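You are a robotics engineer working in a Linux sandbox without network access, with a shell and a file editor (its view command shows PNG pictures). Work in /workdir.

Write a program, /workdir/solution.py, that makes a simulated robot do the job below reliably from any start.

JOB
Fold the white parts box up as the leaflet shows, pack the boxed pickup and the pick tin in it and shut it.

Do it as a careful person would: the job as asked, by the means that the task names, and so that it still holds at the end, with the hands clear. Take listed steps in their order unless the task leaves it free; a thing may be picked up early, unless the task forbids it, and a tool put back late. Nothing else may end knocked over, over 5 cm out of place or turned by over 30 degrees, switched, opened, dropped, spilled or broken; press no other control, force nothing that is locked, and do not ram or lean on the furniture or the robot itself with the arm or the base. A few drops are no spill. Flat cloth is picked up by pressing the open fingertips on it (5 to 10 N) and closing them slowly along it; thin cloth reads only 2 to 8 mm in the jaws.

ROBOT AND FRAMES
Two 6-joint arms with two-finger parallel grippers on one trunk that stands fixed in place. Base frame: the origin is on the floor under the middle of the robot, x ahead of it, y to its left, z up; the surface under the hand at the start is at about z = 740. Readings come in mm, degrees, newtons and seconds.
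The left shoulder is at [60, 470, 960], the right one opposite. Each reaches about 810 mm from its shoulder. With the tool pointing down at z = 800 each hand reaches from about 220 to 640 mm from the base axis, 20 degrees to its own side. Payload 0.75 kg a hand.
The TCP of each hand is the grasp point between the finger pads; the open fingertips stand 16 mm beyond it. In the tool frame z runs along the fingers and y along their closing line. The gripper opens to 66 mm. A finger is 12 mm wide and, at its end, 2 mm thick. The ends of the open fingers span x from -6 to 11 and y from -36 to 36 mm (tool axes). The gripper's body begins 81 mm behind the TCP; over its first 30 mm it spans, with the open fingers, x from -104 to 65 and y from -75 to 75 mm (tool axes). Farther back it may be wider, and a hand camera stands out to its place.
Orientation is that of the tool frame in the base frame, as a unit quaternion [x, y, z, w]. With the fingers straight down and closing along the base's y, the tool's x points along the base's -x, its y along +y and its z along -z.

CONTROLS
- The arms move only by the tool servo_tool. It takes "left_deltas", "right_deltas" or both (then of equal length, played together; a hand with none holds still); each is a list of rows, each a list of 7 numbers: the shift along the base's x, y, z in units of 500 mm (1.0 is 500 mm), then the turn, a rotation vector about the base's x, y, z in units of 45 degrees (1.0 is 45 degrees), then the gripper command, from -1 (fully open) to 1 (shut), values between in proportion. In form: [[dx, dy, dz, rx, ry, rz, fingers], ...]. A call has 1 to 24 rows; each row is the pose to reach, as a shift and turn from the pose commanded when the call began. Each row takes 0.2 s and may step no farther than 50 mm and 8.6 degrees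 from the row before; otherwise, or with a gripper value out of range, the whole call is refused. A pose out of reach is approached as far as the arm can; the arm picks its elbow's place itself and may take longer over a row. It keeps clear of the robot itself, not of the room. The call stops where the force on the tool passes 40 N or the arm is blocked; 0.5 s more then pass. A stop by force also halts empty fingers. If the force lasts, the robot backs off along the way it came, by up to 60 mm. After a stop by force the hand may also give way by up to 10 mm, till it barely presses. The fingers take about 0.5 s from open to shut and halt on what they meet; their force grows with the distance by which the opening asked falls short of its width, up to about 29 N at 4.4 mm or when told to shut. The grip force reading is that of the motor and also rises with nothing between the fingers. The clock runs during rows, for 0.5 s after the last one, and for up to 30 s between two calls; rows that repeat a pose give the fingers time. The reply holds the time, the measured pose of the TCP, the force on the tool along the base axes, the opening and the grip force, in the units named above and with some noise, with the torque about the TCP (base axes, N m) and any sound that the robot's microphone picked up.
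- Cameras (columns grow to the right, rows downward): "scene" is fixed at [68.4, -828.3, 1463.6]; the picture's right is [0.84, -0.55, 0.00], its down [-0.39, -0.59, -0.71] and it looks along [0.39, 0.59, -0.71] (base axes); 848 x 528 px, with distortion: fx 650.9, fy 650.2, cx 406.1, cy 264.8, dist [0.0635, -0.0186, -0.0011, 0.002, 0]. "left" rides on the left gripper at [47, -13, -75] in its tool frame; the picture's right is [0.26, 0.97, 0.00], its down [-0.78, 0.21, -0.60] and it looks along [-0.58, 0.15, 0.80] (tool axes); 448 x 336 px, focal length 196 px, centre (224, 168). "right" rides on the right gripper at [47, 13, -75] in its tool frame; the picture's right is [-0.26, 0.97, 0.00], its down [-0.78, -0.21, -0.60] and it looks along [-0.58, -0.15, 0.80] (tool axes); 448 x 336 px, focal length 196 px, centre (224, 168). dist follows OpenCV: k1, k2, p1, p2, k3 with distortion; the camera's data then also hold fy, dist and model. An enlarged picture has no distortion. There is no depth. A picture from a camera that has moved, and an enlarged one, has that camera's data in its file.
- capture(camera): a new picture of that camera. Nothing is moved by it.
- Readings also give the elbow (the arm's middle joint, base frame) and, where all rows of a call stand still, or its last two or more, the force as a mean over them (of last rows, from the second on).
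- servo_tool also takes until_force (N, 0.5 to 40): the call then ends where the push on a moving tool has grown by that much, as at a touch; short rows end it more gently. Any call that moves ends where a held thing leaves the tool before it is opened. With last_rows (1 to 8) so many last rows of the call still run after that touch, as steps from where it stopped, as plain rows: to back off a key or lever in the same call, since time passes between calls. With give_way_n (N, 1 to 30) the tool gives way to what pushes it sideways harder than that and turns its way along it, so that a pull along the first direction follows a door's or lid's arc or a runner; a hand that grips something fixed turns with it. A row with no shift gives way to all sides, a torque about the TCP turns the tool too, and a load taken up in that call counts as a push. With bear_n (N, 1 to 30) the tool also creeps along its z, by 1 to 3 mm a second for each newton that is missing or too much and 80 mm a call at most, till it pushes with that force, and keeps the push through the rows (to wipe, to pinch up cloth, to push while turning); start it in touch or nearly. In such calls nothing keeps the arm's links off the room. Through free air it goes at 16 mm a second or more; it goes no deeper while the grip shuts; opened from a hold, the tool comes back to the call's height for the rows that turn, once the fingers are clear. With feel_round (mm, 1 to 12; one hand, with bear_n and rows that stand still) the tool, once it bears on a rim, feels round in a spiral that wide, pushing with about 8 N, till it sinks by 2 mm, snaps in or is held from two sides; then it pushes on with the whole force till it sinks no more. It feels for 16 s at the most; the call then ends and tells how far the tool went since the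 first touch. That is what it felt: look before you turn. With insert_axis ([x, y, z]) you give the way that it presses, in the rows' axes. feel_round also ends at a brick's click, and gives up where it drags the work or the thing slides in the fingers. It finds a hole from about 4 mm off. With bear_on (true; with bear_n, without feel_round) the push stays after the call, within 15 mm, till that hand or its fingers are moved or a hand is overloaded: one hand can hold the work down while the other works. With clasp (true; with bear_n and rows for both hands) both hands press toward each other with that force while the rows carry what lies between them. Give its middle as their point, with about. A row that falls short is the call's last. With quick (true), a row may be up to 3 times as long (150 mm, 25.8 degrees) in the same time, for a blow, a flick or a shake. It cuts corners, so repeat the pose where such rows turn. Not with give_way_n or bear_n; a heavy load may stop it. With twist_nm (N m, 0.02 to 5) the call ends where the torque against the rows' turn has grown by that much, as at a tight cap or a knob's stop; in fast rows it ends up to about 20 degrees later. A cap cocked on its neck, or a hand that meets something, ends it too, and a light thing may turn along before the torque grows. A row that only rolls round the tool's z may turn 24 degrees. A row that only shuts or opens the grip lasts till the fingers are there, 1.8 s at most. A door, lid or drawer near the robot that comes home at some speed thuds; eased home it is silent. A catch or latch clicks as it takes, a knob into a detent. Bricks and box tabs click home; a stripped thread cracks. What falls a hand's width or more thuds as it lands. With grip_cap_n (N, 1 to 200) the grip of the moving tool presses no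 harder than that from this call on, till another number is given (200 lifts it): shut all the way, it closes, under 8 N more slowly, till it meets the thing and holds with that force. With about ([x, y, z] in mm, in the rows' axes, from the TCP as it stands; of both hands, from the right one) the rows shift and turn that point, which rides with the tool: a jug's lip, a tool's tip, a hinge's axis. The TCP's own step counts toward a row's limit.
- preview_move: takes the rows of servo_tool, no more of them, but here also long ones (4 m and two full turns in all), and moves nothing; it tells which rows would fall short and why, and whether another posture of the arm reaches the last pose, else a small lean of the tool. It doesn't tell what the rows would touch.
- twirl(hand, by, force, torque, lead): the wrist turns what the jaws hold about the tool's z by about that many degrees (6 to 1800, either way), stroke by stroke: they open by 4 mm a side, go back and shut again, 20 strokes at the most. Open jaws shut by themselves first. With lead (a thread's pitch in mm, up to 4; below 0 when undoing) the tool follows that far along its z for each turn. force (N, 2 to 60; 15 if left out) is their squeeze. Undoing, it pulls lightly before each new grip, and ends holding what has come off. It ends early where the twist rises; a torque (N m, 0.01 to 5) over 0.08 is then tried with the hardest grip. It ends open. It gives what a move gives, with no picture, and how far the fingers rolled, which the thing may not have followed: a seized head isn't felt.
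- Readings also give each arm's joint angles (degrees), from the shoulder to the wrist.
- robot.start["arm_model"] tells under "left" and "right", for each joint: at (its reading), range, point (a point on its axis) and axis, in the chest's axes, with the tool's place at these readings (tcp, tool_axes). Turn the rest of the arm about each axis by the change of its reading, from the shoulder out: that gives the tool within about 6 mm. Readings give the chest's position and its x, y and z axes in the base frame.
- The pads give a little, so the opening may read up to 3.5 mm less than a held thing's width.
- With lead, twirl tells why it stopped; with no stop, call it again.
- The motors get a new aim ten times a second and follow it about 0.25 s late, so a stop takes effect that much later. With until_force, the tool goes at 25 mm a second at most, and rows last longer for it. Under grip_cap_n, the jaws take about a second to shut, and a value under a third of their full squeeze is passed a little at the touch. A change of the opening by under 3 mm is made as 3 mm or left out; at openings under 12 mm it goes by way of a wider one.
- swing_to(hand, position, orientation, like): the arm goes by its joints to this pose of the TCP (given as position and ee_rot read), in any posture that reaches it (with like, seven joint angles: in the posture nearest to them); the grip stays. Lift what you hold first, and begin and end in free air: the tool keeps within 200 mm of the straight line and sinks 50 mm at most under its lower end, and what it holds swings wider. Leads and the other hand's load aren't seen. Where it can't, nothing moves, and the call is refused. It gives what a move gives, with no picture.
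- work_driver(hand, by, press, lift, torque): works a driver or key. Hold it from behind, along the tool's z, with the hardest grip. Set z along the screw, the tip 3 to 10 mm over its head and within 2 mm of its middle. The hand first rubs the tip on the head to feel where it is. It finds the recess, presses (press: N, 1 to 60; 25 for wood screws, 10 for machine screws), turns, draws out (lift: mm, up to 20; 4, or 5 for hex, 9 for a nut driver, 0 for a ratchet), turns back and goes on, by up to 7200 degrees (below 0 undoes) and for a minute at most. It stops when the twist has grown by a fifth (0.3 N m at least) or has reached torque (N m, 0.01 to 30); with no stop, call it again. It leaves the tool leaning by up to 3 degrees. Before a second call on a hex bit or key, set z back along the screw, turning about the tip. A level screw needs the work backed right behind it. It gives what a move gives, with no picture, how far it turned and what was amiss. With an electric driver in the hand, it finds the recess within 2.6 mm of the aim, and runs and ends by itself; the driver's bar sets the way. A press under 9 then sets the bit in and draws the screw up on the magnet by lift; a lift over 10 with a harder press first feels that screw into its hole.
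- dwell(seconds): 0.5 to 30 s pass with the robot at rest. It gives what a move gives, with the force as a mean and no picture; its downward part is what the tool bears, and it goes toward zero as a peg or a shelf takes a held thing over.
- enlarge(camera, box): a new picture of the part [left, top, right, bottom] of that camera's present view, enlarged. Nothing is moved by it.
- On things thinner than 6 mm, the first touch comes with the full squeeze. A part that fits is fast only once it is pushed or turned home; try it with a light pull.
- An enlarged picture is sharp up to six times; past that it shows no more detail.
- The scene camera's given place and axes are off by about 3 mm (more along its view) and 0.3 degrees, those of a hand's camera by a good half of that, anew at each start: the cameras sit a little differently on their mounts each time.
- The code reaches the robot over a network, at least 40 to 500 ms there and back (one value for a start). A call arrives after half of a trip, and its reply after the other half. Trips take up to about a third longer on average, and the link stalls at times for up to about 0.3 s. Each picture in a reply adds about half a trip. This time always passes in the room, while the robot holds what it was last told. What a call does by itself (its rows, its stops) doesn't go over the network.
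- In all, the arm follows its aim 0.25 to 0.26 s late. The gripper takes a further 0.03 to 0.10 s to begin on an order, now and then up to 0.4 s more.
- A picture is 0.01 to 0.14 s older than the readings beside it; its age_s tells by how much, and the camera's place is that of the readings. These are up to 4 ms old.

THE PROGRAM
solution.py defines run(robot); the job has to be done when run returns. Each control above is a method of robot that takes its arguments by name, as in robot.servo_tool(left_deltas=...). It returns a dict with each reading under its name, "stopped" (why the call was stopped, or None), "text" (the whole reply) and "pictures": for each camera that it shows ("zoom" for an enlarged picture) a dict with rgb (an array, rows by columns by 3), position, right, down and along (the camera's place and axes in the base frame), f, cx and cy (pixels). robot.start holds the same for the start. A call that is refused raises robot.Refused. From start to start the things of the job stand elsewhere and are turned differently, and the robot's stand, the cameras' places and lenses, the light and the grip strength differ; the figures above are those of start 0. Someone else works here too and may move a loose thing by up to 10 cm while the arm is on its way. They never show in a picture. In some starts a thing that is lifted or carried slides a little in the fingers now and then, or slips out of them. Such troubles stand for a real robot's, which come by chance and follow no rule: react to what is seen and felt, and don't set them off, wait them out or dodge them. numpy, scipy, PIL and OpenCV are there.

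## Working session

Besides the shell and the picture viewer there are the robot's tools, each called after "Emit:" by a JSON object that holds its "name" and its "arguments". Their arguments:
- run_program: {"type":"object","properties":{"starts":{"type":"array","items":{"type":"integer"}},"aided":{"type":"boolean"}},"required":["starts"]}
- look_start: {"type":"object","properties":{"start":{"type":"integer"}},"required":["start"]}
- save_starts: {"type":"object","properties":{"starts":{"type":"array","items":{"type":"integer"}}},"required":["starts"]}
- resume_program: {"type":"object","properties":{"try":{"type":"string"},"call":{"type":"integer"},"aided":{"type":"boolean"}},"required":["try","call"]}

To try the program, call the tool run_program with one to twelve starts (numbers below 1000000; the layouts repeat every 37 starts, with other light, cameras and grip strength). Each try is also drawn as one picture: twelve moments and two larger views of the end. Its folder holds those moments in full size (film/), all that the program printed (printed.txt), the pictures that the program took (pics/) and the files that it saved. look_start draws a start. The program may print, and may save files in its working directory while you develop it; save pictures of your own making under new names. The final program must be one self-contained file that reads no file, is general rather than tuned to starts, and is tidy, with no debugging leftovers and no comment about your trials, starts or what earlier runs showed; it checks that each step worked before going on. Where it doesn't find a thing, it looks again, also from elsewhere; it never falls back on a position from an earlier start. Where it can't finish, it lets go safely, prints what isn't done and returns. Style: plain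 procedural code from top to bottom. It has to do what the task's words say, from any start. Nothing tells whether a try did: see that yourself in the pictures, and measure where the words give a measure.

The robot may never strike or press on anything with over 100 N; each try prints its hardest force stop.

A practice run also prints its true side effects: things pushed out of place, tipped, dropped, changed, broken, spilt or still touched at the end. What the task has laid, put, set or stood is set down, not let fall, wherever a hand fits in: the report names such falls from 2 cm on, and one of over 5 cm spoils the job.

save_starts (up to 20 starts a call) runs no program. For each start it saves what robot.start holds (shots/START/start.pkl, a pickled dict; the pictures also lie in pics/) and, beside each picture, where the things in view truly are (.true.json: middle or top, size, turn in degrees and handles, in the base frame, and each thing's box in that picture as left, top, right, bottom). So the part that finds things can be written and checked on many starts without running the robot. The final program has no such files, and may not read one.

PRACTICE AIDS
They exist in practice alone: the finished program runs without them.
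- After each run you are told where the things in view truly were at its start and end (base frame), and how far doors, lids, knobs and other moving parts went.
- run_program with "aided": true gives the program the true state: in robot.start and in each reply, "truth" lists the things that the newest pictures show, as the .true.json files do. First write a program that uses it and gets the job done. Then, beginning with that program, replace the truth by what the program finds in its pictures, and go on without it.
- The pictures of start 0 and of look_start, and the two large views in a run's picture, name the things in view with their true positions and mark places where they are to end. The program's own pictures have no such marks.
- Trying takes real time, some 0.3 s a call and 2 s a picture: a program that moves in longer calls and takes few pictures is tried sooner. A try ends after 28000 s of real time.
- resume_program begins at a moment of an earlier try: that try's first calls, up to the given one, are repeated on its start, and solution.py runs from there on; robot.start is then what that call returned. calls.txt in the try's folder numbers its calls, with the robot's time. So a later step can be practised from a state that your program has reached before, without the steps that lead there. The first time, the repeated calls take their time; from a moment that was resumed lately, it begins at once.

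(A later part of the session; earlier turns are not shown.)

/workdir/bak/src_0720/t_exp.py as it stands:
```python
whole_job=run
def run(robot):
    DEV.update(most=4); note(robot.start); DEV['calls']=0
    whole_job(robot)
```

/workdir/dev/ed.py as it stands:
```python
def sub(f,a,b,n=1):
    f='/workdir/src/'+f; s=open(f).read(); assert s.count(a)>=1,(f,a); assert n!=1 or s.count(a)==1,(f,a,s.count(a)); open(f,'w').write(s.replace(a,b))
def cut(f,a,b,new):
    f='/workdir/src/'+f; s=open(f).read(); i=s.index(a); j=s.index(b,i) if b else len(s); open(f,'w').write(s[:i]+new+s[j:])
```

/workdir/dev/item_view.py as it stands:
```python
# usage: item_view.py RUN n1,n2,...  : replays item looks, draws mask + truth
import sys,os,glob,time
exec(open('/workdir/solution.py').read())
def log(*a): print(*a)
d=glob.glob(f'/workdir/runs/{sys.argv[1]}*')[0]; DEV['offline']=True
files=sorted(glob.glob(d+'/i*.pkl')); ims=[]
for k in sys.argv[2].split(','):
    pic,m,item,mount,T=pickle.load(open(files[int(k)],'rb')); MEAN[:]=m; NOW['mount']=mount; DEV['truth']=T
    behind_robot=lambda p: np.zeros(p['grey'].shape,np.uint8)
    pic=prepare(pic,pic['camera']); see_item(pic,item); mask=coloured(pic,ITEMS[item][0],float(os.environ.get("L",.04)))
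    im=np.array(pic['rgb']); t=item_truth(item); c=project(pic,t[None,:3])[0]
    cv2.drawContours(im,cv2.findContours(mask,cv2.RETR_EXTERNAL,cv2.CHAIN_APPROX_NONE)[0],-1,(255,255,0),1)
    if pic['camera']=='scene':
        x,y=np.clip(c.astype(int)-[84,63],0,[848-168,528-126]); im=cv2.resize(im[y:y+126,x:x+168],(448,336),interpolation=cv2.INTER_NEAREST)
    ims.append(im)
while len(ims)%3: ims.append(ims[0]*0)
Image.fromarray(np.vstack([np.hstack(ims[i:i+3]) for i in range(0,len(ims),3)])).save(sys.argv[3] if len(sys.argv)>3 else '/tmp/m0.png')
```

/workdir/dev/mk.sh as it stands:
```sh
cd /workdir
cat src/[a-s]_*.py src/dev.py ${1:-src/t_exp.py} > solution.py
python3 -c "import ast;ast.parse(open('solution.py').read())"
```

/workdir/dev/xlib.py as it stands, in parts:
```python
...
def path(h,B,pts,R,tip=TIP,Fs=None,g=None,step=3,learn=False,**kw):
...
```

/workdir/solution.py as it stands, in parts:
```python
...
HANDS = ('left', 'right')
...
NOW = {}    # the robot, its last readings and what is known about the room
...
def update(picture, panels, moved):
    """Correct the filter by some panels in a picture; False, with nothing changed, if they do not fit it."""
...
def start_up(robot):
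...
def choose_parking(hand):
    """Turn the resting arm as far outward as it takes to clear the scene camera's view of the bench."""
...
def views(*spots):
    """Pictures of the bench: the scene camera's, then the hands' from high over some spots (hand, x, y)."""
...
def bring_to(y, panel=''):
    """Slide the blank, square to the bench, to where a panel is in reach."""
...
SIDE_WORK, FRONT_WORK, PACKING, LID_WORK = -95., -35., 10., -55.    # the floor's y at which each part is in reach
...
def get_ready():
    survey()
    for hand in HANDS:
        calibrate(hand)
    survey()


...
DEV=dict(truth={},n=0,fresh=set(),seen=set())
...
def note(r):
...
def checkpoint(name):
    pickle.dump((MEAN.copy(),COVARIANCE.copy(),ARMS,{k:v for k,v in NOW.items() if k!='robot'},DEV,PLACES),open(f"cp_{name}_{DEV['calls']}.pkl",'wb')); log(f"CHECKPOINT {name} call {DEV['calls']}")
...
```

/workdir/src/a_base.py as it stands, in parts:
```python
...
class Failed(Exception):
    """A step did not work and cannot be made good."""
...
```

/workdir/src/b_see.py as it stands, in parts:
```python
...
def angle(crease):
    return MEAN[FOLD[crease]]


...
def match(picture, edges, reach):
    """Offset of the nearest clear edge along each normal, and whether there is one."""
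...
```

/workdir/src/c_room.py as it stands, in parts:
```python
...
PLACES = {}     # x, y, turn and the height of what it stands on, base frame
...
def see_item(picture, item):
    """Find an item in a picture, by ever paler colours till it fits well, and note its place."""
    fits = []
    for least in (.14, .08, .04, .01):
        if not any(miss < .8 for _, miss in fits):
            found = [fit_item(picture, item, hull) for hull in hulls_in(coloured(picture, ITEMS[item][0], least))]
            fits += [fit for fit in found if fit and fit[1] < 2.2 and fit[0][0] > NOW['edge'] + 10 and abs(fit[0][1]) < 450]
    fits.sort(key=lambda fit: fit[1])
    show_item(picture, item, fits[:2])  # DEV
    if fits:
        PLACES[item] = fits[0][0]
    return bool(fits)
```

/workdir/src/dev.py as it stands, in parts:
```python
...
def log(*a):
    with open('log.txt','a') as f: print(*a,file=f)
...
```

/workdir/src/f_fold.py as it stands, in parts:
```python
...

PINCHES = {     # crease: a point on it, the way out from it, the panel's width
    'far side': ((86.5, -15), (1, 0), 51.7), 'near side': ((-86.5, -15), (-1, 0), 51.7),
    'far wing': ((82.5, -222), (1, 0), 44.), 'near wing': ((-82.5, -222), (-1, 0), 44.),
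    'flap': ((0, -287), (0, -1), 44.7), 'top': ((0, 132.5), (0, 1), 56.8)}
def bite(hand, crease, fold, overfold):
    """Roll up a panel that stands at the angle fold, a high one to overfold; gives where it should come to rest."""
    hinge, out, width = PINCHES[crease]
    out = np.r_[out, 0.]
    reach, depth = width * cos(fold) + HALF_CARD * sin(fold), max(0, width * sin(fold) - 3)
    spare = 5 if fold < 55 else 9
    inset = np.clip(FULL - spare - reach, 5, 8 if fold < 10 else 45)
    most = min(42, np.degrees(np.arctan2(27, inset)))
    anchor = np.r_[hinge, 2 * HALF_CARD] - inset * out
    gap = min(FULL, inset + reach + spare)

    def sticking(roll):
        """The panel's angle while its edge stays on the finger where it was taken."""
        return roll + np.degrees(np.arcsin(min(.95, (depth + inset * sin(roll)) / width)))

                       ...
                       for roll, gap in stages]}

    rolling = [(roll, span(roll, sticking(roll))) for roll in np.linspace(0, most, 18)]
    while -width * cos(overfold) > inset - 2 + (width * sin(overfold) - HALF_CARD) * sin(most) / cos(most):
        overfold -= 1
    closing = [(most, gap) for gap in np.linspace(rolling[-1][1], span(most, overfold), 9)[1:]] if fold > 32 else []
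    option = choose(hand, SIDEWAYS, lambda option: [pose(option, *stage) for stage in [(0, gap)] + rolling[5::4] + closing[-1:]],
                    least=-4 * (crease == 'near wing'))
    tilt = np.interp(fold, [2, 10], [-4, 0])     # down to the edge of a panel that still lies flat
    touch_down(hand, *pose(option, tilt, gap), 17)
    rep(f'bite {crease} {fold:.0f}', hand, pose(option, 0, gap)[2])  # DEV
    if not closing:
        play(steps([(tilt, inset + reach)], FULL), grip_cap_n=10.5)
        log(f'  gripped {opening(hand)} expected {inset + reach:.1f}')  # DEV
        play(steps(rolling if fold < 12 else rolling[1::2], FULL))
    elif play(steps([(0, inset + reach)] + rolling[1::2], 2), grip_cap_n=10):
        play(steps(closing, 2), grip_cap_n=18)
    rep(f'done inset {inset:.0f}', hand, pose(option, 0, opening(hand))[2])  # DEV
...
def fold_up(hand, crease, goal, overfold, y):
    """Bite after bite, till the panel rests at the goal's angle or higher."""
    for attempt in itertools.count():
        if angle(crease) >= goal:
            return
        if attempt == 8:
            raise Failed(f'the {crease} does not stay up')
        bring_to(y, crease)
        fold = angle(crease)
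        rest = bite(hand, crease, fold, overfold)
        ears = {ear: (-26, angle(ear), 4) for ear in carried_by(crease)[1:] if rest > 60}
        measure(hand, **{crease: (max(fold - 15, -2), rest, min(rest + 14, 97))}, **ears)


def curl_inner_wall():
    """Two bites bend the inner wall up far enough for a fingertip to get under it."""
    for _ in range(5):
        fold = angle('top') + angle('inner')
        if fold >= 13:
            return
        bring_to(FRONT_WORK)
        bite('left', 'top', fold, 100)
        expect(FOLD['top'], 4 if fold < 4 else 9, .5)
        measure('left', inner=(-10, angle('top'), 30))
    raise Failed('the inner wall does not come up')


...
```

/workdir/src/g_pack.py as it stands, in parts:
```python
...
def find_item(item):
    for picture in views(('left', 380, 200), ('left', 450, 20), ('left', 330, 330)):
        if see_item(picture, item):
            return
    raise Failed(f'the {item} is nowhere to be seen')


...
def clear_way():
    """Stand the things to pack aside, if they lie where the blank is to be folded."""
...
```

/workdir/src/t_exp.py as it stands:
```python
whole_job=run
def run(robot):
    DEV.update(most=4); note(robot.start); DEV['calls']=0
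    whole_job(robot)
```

```bash
cd /workdir; python3 - <<'E'
t=open('runs/067_start55/solution.py').read() if __import__('os').path.exists('runs/067_start55/solution.py') else ''
print(len(t))
E
ls runs/067_start55 | head -20; python3 dev/item_view.py 068_start156 7,8,9
```

```text
108424
calls.txt
cp_flat_57.pkl
film
film.png
i003.pkl
i004.pkl
i018.pkl
i019.pkl
i021.pkl
i022.pkl
log.txt
p001.pkl
p002.pkl
p006.pkl
p007.pkl
p008.pkl
p009.pkl
p010.pkl
p011.pkl
p012.pklTraceback (most recent call last):
  File "/workdir/dev/item_view.py", line 10, in <module>
    pic=prepare(pic,pic['camera']); see_item(pic,item); mask=coloured(pic,ITEMS[item][0],float(os.environ.get("L",.04)))
                                    ~~~~~~~~^^^^^^^^^^
  File "<string>", line 645, in see_item
KeyError: 'edge'
```

View /tmp/m0.png

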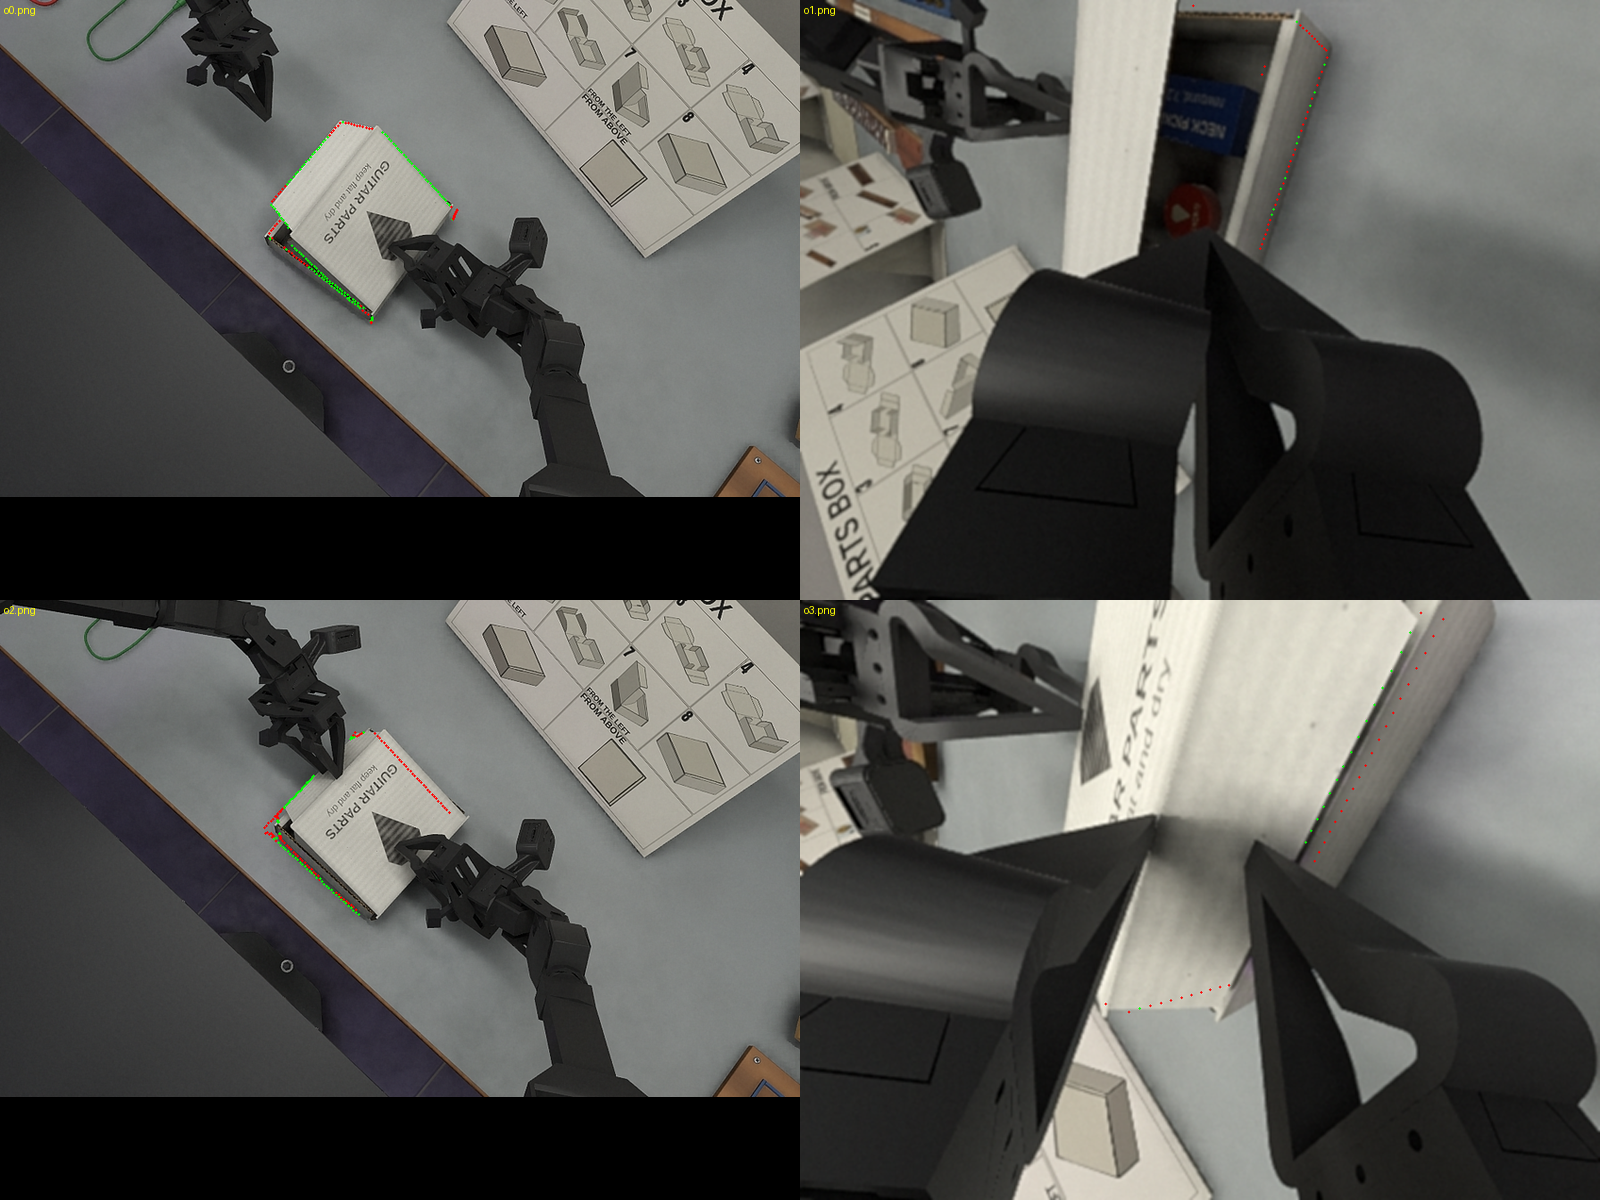

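```bash
cd /workdir; sed -i "s/DEV\['offline'\]=True/DEV['offline']=True; NOW.update(edge=155,leaflet=np.full(PLAN.shape[:2],999.))/" dev/item_view.py; python3 dev/item_view.py 068_start156 7,8,9
```

```text
  see tin l [(array([272.8,   6.7,  -5.2]), 0.4), (array([272.8,   6.7,  -5.2]), 0.4)] || [271.   3. 749. -80.   0.]
  see tin s [(array([279.9,  13.4,  -2.2]), 1.1), (array([278.9,  14.2,   0.3]), 1.2)] || [271.   3. 749. -80.   0.]
  see tin l [] || [271.   3. 749. -80.   0.]
```

View /tmp/m0.png

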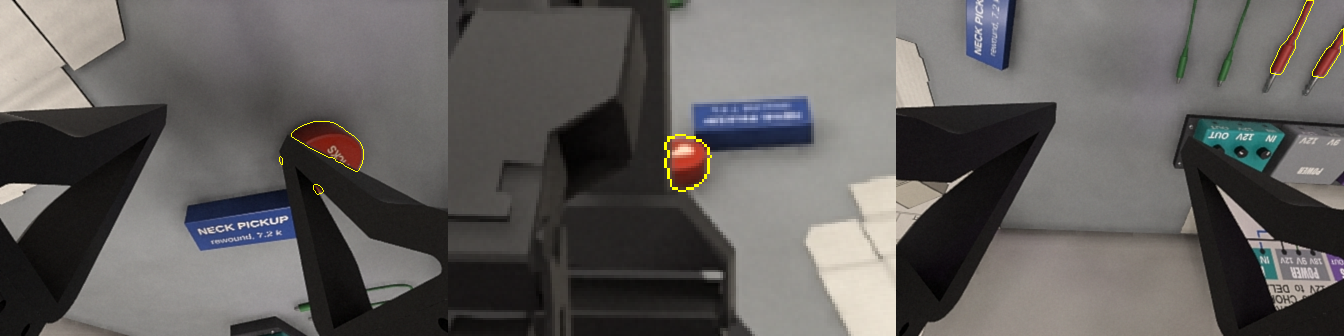

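```bash
cd /workdir; python3 - <<'E'
import glob,re,numpy as np
rows=[]
for d in sorted(glob.glob('runs/06[258]_start*')+glob.glob('runs/058_start*')):
    for l in open(d+'/log.txt'):
        m=re.match(r'  see (\w+) (\w) \[(.*)\] \|\| \[(.*)\]',l)
        if not m: continue
        t=np.array(m.group(4).split(),float)
        f=re.match(r'\(array\(\[(.*?)\]\), ([\d.]+)\)',m.group(3))
        if f:
            p=np.array(f.group(1).split(','),float); rows.append((d[5:],m.group(1),m.group(2),float(f.group(2)),np.linalg.norm(p[:2]-t[:2]),p,t))
        else: rows.append((d[5:],m.group(1),m.group(2),9,0,None,t))
for it in ('pickup','tin'):
  for c in 'sl':
    r=[x for x in rows if x[1]==it and x[2]==c]
    print(it,c,len(r),np.histogram([x[3] for x in r],[0,.55,.85,1.05,1.25,1.55,2.3,10])[0])
for x in rows:
    if x[4]>24 or (x[3]>1.25 and x[3]<9): print(x[0],x[1],x[2],x[3],round(x[4]),x[5][:2],x[6][:3])
E
```

```text
pickup s 202 [ 57 136   5   0   0   4   0]
pickup l 219 [199  18   1   0   0   0   1]
tin s 201 [190   6   0   0   0   0   5]
tin l 257 [245   0   0   0   0   2  10]
058_start11 pickup s 0.8 207 [218.  -19.2] [347. 143. 750.]
068_start156 tin l 1.9 614 [878.2 -86.3] [271.   3. 749.]
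068_start156 pickup s 2.0 34 [365.3  22.4] [353.  -9. 753.]
068_start156 pickup s 1.9 31 [364.6  21.5] [353.  -7. 753.]
068_start156 pickup s 1.9 31 [364.6  21.5] [353.  -7. 753.]
068_start156 tin l 1.7 660 [863.8  68.7] [204.  45. 749.]
068_start156 pickup s 1.9 26 [363.8  16.1] [352.  -7. 753.]
```

```bash
cd /workdir; python3 - <<'E'
exec(open('/workdir/dev/ed.py').read())
sub('g_pack.py',"""    for picture in views(('left', 380, 200), ('left', 450, 20), ('left', 330, 330)):
""","""    \"\"\"Look from the scene camera, then from over where the item was last seen, then all over the bench.\"\"\"
    spots = [PLACES[item][:2]] if item in PLACES else []
    spots += [(x, y) for y in (150, -50, 330) for x in (380, 270, 490)]
    for picture in views(*[('left', x, y) for x, y in spots]):
""")
sub('c_room.py',"""fit[1] < 2.2 and fit[0][0] > NOW['edge'] + 10 and abs(fit[0][1]) < 450]""","""fit[1] < 1.4 and NOW['edge'] + 10 < fit[0][0] < 720 and abs(fit[0][1]) < 450]""")
t=open('runs/067_start55/solution.py').read(); t=t[t.index('def trial('):t.rindex('def run(robot)')]
open('src/t_trial.txt','w').write(t)
open('src/t_exp.py','w').write(t+'''
def run(robot):
    DEV.update(most=4); note(robot.start); DEV['calls']=0
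    start_up(robot)
    for hand in HANDS: choose_parking(hand)
    get_ready(); clear_way(); bring_to(FRONT_WORK,'far wing'); checkpoint('flat')
    for tilt,cap,N in ((-4,10.5,17),(-3.4,10.5,17),(-2.8,10.5,17),(-2,10.5,17),(-4,10.5,21),(-2.8,10.5,21),(-2.8,8.5,17)):
        bring_to(FRONT_WORK,'far wing'); trial('right','far wing',tilt,cap,N,top=7.)
''')
E
sh dev/mk.sh
```

```text
(no output)
```

Emit:
{"name": "run_program", "arguments": {"starts": [149,161], "aided": true}}

```text
start 149: the program ran to its end; ended at 352 s after 163 calls; force stops 0; side effects: none; picture: runs/069_start149/film.png
truly, at the start (base frame, mm): white parts box middle [272.0, -65.0, 741.0], turned -168.0 degrees; boxed pickup middle [474.0, 171.0, 750.0], turned 11.0 degrees; white parts box inside top [272.0, -66.0, 743.0], turned -168.0 degrees; pick tin middle [357.0, 183.0, 749.0], turned 129.0 degrees; green power plug middle [383.0, 288.0, 745.0], turned -90.0 degrees; white parts box back wall middle [295.0, -170.0, 741.0], turned to -0.0 degrees (shut 90.0, open 0.0); white parts box left side middle [382.0, -41.0, 741.0], turned to 0.0 degrees (shut 90.0, open 0.0); white parts box front wall middle [250.0, 40.0, 741.0], turned to -0.0 degrees (shut 90.0, open 0.0); white parts box right side middle [162.0, -88.0, 741.0], turned to -0.0 degrees (shut 90.0, open 0.0); green power lead middle [290.0, 321.0, 743.0]; white parts box left back ear middle [404.0, -146.0, 741.0], turned to 0.0 degrees (shut 90.0, open 0.0); green power plug middle [383.0, 352.0, 745.0], turned -90.0 degrees; white parts box right back ear middle [185.0, -193.0, 741.0], turned to 0.0 degrees (shut 90.0, open 0.0); white parts box wall top middle [244.0, 68.0, 741.0],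 turned to -0.0 degrees (shut 90.0, open 0.0); white parts box left front ear middle [359.0, 64.0, 741.0], turned to -0.0 degrees (shut 90.0, open 0.0); white parts box inner wall middle [238.0, 96.0, 741.0], turned to -0.0 degrees (shut 90.0, open 0.0)
truly, at the end (base frame, mm): white parts box middle [357.0, -24.0, 742.0], turned -179.0 degrees; boxed pickup middle [440.0, 247.0, 750.0], turned 11.0 degrees; white parts box inside top [358.0, -25.0, 743.0], turned -179.0 degrees; pick tin middle [349.0, 239.0, 749.0], turned -101.0 degrees; white parts box left lid wing middle [464.0, -234.0, 742.0], turned to 0.2 degrees (shut 90.0, open 0.0); white parts box lid middle [363.0, -233.0, 741.0], turned to 0.0 degrees (shut 90.0, open 0.0); white parts box left back ear middle [472.0, -128.0, 742.0], turned to 0.0 degrees (shut 90.0, open 0.0); white parts box lid flap middle [365.0, -330.0, 742.0], turned to 0.2 degrees (shut 90.0, open 0.0); white parts box back wall middle [360.0, -131.0, 742.0], turned to -0.0 degrees (shut 90.0, open 0.0); leaflet middle [646.0, -163.0, 873.0], turned -95.0 degrees; red jack plug middle [373.0, 427.0, 747.0], turned -90.0 degrees; white parts box right lid wing middle [261.0, -239.0, 742.0], turned to 0.4 degrees (shut 90.0, open 0.0); white parts box left side middle [470.0, -21.0, 742.0], turned to 0.0 degrees (shut 90.0, open 0.0); green power plug middle [383.0, 352.0, 745.0], turned -90.0 degrees; green power lead middle [290.0, 321.0, 743.0]; white parts box right back ear middle [248.0, -133.0, 742.0], turned to -0.0 degrees (shut 90.0, open 0.0)
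truly, parts that move: white parts box back wall turns from 90 (shut) to 0 (open) degrees: -0 at the start, -0.1 to -0 on the way, -0 at the end; white parts box left side turns from 90 (shut) to 0 (open) degrees: 0 at the start, 0 to 0.1 on the way, 0 at the end; white parts box front wall turns from 90 (shut) to 0 (open) degrees: -0 at the start, -0 to -0 on the way, 0 at the end; white parts box right side turns from 90 (shut) to 0 (open) degrees: -0 at the start, -0 to 0.1 on the way, 0.1 at the end; white parts box left back ear turns from 90 (shut) to 0 (open) degrees: 0 at the start, 0 to 0 on the way, 0 at the end; white parts box right back ear turns from 90 (shut) to 0 (open) degrees: 0 at the start, 0 to 0 on the way, -0 at the end; white parts box wall top turns from 90 (shut) to 0 (open) degrees: -0 at the start, -0 to 0.6 on the way, 0.6 at the end; white parts box left front ear turns from 90 (shut) to 0 (open) degrees: -0 at the start, -0 to 0.1 on the way, 0.1 at the end

start 161: the program ran to its end; ended at 287 s after 145 calls; force stops 0; side effects: none; picture: runs/069_start161/film.png
truly, at the start (base frame, mm): white parts box middle [442.0, -96.0, 741.0], turned -178.0 degrees; boxed pickup middle [490.0, 226.0, 750.0], turned 31.0 degrees; white parts box inside top [442.0, -97.0, 743.0], turned -178.0 degrees; pick tin middle [384.0, 149.0, 749.0], turned 83.0 degrees; green power lead middle [390.0, 371.0, 743.0]; green power plug middle [483.0, 338.0, 745.0], turned -90.0 degrees; white parts box inner wall middle [437.0, 69.0, 741.0], turned to -0.0 degrees (shut 90.0, open 0.0); green power plug middle [483.0, 402.0, 745.0], turned -90.0 degrees; white parts box wall top middle [438.0, 40.0, 741.0], turned to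 -0.0 degrees (shut 90.0, open 0.0); white parts box right front ear middle [327.0, 8.0, 741.0], turned to -0.0 degrees (shut 90.0, open 0.0); white parts box right side middle [330.0, -100.0, 741.0], turned to 0.0 degrees (shut 90.0, open 0.0); white parts box front wall middle [439.0, 12.0, 741.0], turned to -0.0 degrees (shut 90.0, open 0.0); red jack plug middle [473.0, 477.0, 747.0], turned -90.0 degrees; white parts box right back ear middle [334.0, -206.0, 741.0], turned to 0.0 degrees (shut 90.0, open 0.0); white parts box left front ear middle [551.0, 16.0, 741.0], turned to -0.0 degrees (shut 90.0, open 0.0); white parts box back wall middle [446.0, -203.0, 741.0], turned to -0.0 degrees (shut 90.0, open 0.0)
truly, at the end (base frame, mm): white parts box middle [408.0, -32.0, 742.0], turned -176.0 degrees; boxed pickup middle [490.0, 226.0, 750.0], turned 31.0 degrees; white parts box inside top [408.0, -33.0, 743.0], turned -176.0 degrees; pick tin middle [384.0, 239.0, 749.0], turned 143.0 degrees; white parts box left lid wing middle [524.0, -237.0, 742.0], turned to 0.0 degrees (shut 90.0, open 0.0); white parts box left back ear middle [527.0, -130.0, 742.0], turned to 0.2 degrees (shut 90.0, open 0.0); white parts box lid middle [423.0, -241.0, 741.0], turned to 0.1 degrees (shut 90.0, open 0.0); white parts box back wall middle [416.0, -139.0, 742.0], turned to -0.1 degrees (shut 90.0, open 0.0); white parts box lid flap middle [430.0, -338.0, 742.0], turned to 0.2 degrees (shut 90.0, open 0.0); white parts box right lid wing middle [322.0, -251.0, 742.0], turned to 0.3 degrees (shut 90.0, open 0.0); white parts box left side middle [520.0, -24.0, 742.0], turned to 0.2 degrees (shut 90.0, open 0.0); green power lead middle [390.0, 371.0, 743.0]; white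 parts box right back ear middle [304.0, -146.0, 742.0], turned to 0.2 degrees (shut 90.0, open 0.0); red jack plug middle [473.0, 477.0, 747.0], turned -90.0 degrees; leaflet middle [788.0, -167.0, 873.0], turned -92.0 degrees; green power plug middle [483.0, 402.0, 745.0], turned -90.0 degrees
truly, parts that move: white parts box inner wall turns from 90 (shut) to 0 (open) degrees: -0 at the start, -0 to -0 on the way, 0 at the end; white parts box wall top turns from 90 (shut) to 0 (open) degrees: -0 at the start, -0 to -0 on the way, 0 at the end; white parts box right front ear turns from 90 (shut) to 0 (open) degrees: -0 at the start, -0 to -0 on the way, 0 at the end; white parts box right side turns from 90 (shut) to 0 (open) degrees: 0 at the start, 0 to 0.1 on the way, 0.1 at the end; white parts box front wall turns from 90 (shut) to 0 (open) degrees: -0 at the start, -0 to 0.1 on the way, 0.1 at the end; white parts box right back ear turns from 90 (shut) to 0 (open) degrees: 0 at the start, 0 to 0.2 on the way, 0.2 at the end; white parts box left front ear turns from 90 (shut) to 0 (open) degrees: -0 at the start, -0 to 0.2 on the way, 0.2 at the end; white parts box back wall turns from 90 (shut) to 0 (open) degrees: -0 at the start, -0.1 to -0 on the way, -0.1 at the end
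```

```bash
cd /workdir; for s in 149 161; do echo $s; grep TRIAL runs/069_start$s/log.txt | sed 's/TRIAL far wing//; s/ t=[ 0-9.]*\]/]/g' | cut -c1-190; done
```

```text
149
 -4 10.5 17 [S= 0.2 w=55.7/ 0.1 in= 2.7,1.8 oz= 0.8] [S= 0.3 w=47.6/ 8.3 in= 7.3,1.6 oz= 1.2] [S=11.9 w=47.0/ 8.2 in= 7.2,1.7 oz= 9.7] [S=12.0 w=45.6/ 9.0 in= 8.5,1.9 oz= 9.8] [S=11.2 w=41.2
 -3.4 10.5 17 [S= 0.1 w=56.0/ 0.0 in= 1.9,1.6 oz= 0.8] [S= 0.2 w=48.2/ 9.6 in= 5.5,1.7 oz= 1.2] [S=11.6 w=47.9/ 9.4 in= 5.5,1.7 oz= 9.6] [S=11.6 w=47.9/ 9.6 in= 5.4,1.7 oz= 9.6] [S=11.6 w=47
 -2.8 10.5 17 [S= 0.2 w=56.0/ 0.1 in= 1.0,1.6 oz= 1.0] [S= 0.3 w=51.0/ 8.8 in= 4.1,1.6 oz= 1.3] [S=11.6 w=50.7/ 8.6 in= 3.9,1.9 oz= 9.8] [S=11.6 w=50.7/ 8.9 in= 3.8,1.9 oz= 9.8] [S=11.7 w=50
 -2 10.5 17 [S= 0.2 w=57.7/ 2.1 in= 0.3,1.5 oz= 1.3] [S= 0.3 w=50.7/ 8.5 in= 1.5,1.5 oz= 1.7] [S=10.5 w=50.4/ 9.3 in= 1.5,1.7 oz= 9.4] [S=10.6 w=50.4/ 8.8 in= 1.4,1.7 oz= 9.4] [S=10.6 w=50.1
 -4 10.5 21 [S= 0.2 w=56.8/ 0.2 in= 2.1,2.2 oz= 0.0] [S= 0.2 w=48.4/ 8.9 in= 6.5,1.8 oz= 0.4] [S=11.8 w=47.9/ 8.5 in= 5.7,1.9 oz= 8.9] [S=11.9 w=47.9/ 8.6 in= 5.6,1.9 oz= 8.9] [S=11.9 w=47.9
 -2.8 10.5 21 [S= 0.1 w=55.7/ 0.2 in= 0.5,1.5 oz=-0.1] [S= 0.1 w=51.5/ 9.2 in= 2.2,1.5 oz= 0.3] [S=11.3 w=51.0/ 9.4 in= 1.9,2.1 oz= 8.8] [S=11.3 w=51.0/ 9.5 in= 1.9,2.1 oz= 8.8] [S=11.4 w=51
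 -2.8 8.5 17 [S= 0.1 w=56.8/ 0.0 in= 0.9,1.6 oz= 0.1] [S= 0.2 w=51.8/ 7.7 in= 1.7,2.1 oz= 0.9] [S=11.2 w=51.2/ 6.6 in= 2.0,2.0 oz= 8.8] [S=11.3 w=51.2/ 6.9 in= 2.0,2.0 oz= 9.0] [S=11.3 w=51.
161
 -4 10.5 17 [S= 0.1 w=55.9/ 0.1 in= 2.4,3.2 oz= 2.2] [S= 0.1 w=48.5/ 8.6 in= 7.1,3.1 oz= 2.5] [S=12.5 w=48.1/ 8.9 in= 6.9,3.2 oz=11.6] [S=12.5 w=48.1/ 8.9 in= 6.9,3.3 oz=11.7] [S=12.5 w=47.7
 -3.4 10.5 17 [S= 0.1 w=56.2/ 0.1 in= 1.6,2.9 oz= 2.0] [S= 0.2 w=49.6/ 9.0 in= 4.5,2.8 oz= 2.2] [S=11.1 w=49.2/ 8.3 in= 4.7,3.0 oz=10.3] [S=11.2 w=49.2/ 8.1 in= 4.7,3.0 oz=10.5] [S=11.3 w=49
 -2.8 10.5 17 [S= 0.1 w=57.0/ 0.8 in= 1.1,2.7 oz= 2.1] [S= 0.4 w=50.3/ 8.6 in= 3.0,2.7 oz= 2.6] [S=11.5 w=50.0/ 8.5 in= 3.1,3.2 oz=11.0] [S=11.6 w=50.0/ 7.9 in= 3.1,3.2 oz=11.0] [S=11.6 w=50
 -2 10.5 17 [S= 0.2 w=57.7/ 2.0 in= 1.5,2.6 oz= 2.4] [S= 0.3 w=48.8/ 9.6 in= 2.6,2.7 oz= 2.6] [S=10.5 w=48.5/ 9.0 in= 2.3,2.9 oz=10.3] [S=10.6 w=48.5/ 8.7 in= 2.3,2.9 oz=10.3] [S=10.6 w=48.5
 -4 10.5 21 [S= 0.1 w=55.5/ 0.1 in= 3.1,2.7 oz= 1.9] [S= 0.3 w=48.5/ 8.9 in= 6.7,2.6 oz= 2.1] [S=12.1 w=48.1/ 8.4 in= 6.6,2.8 oz=10.9] [S=12.3 w=48.1/ 9.1 in= 6.5,2.8 oz=11.0] [S=12.3 w=48.1
 -2.8 10.5 21 [S= 0.2 w=57.0/ 0.3 in= 2.3,2.4 oz= 1.6] [S= 0.4 w=49.2/ 8.6 in= 4.6,2.5 oz= 2.2] [S=11.2 w=48.5/ 8.2 in= 4.7,2.8 oz=10.3] [S=11.3 w=48.5/ 9.1 in= 4.7,2.8 oz=10.3] [S=11.4 w=48
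 -2.8 8.5 17 [S= 0.1 w=57.0/ 0.0 in= 0.6,2.5 oz= 1.9] [S= 0.2 w=50.3/ 7.4 in= 1.5,2.4 oz= 2.0] [S=11.2 w=50.0/ 6.8 in= 1.7,2.8 oz=10.4] [S=11.2 w=50.0/ 6.5 in= 1.6,2.9 oz=10.4] [S=11.2 w=50.
```

```bash
cd /workdir; python3 - <<'E'
exec(open('/workdir/dev/ed.py').read())
cut('f_fold.py',"PINCHES = {","    out = np.r_[out, 0.]\n    reach, depth",'''PINCHES = {     # crease: a point on it, the way out from it, the panel's width, the hand's dip toward its edge
    'far side': ((86.5, -15), (1, 0), 51.7, 4.), 'near side': ((-86.5, -15), (-1, 0), 51.7, 3.6),
    'far wing': ((82.5, -222), (1, 0), 44., 2.8), 'near wing': ((-82.5, -222), (-1, 0), 44., 2.8),
    'flap': ((0, -287), (0, -1), 44.7, 2.8), 'top': ((0, 132.5), (0, 1), 56.8, 3.2)}


def bite(hand, crease, fold, overfold, attempt):
    """Roll up a panel that stands at the angle fold, a high one to overfold; gives where it should come to rest.
    The hand dips toward the edge of a panel that still lies flat, and differently at each attempt."""
    hinge, out, width, dip = PINCHES[crease]
''')
sub('f_fold.py',"5, 8 if fold < 10 else 45)","5, 12 if fold < 10 else 45)")
sub('f_fold.py',"    tilt = np.interp(fold, [2, 10], [-4, 0])     # down to the edge of a panel that still lies flat\n","    tilt = np.interp(fold, [2, 10], [-dip + (0, .8, -.7)[attempt % 3], 0])\n")
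sub('f_fold.py',"rest = bite(hand, crease, fold, overfold)","rest = bite(hand, crease, fold, overfold, attempt)")
sub('f_fold.py',"""    for _ in range(5):
        fold = angle('top') + angle('inner')""","""    for attempt in range(5):
        fold = angle('top') + angle('inner')""")
sub('f_fold.py',"bite('left', 'top', fold, 100)","bite('left', 'top', fold, 100, attempt)")
sub('f_fold.py',"        if attempt == 8:\n            raise Failed(f'the {crease} does not stay up')","        if attempt == 10:\n            raise Failed(f'the {crease} does not stay up')")
E
grep -n "def bite" -A16 src/f_fold.py; cp src/t_full.txt src/t_exp.py; sh dev/mk.sh
```

```text
78:def bite(hand, crease, fold, overfold, attempt):
79-    """Roll up a panel that stands at the angle fold, a high one to overfold; gives where it should come to rest.
80-    The hand dips toward the edge of a panel that still lies flat, and differently at each attempt."""
81-    hinge, out, width, dip = PINCHES[crease]
82-    out = np.r_[out, 0.]
83-    reach, depth = width * cos(fold) + HALF_CARD * sin(fold), max(0, width * sin(fold) - 3)
84-    spare = 5 if fold < 55 else 9
85-    inset = np.clip(FULL - spare - reach, 5, 12 if fold < 10 else 45)
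86-    most = min(42, np.degrees(np.arctan2(27, inset)))
87-    anchor = np.r_[hinge, 2 * HALF_CARD] - inset * out
88-    gap = min(FULL, inset + reach + spare)
89-
90-    def sticking(roll):
91-        """The panel's angle while its edge stays on the finger where it was taken."""
92-        return roll + np.degrees(np.arcsin(min(.95, (depth + inset * sin(roll)) / width)))
93-
94-    def span(roll, fold):
```

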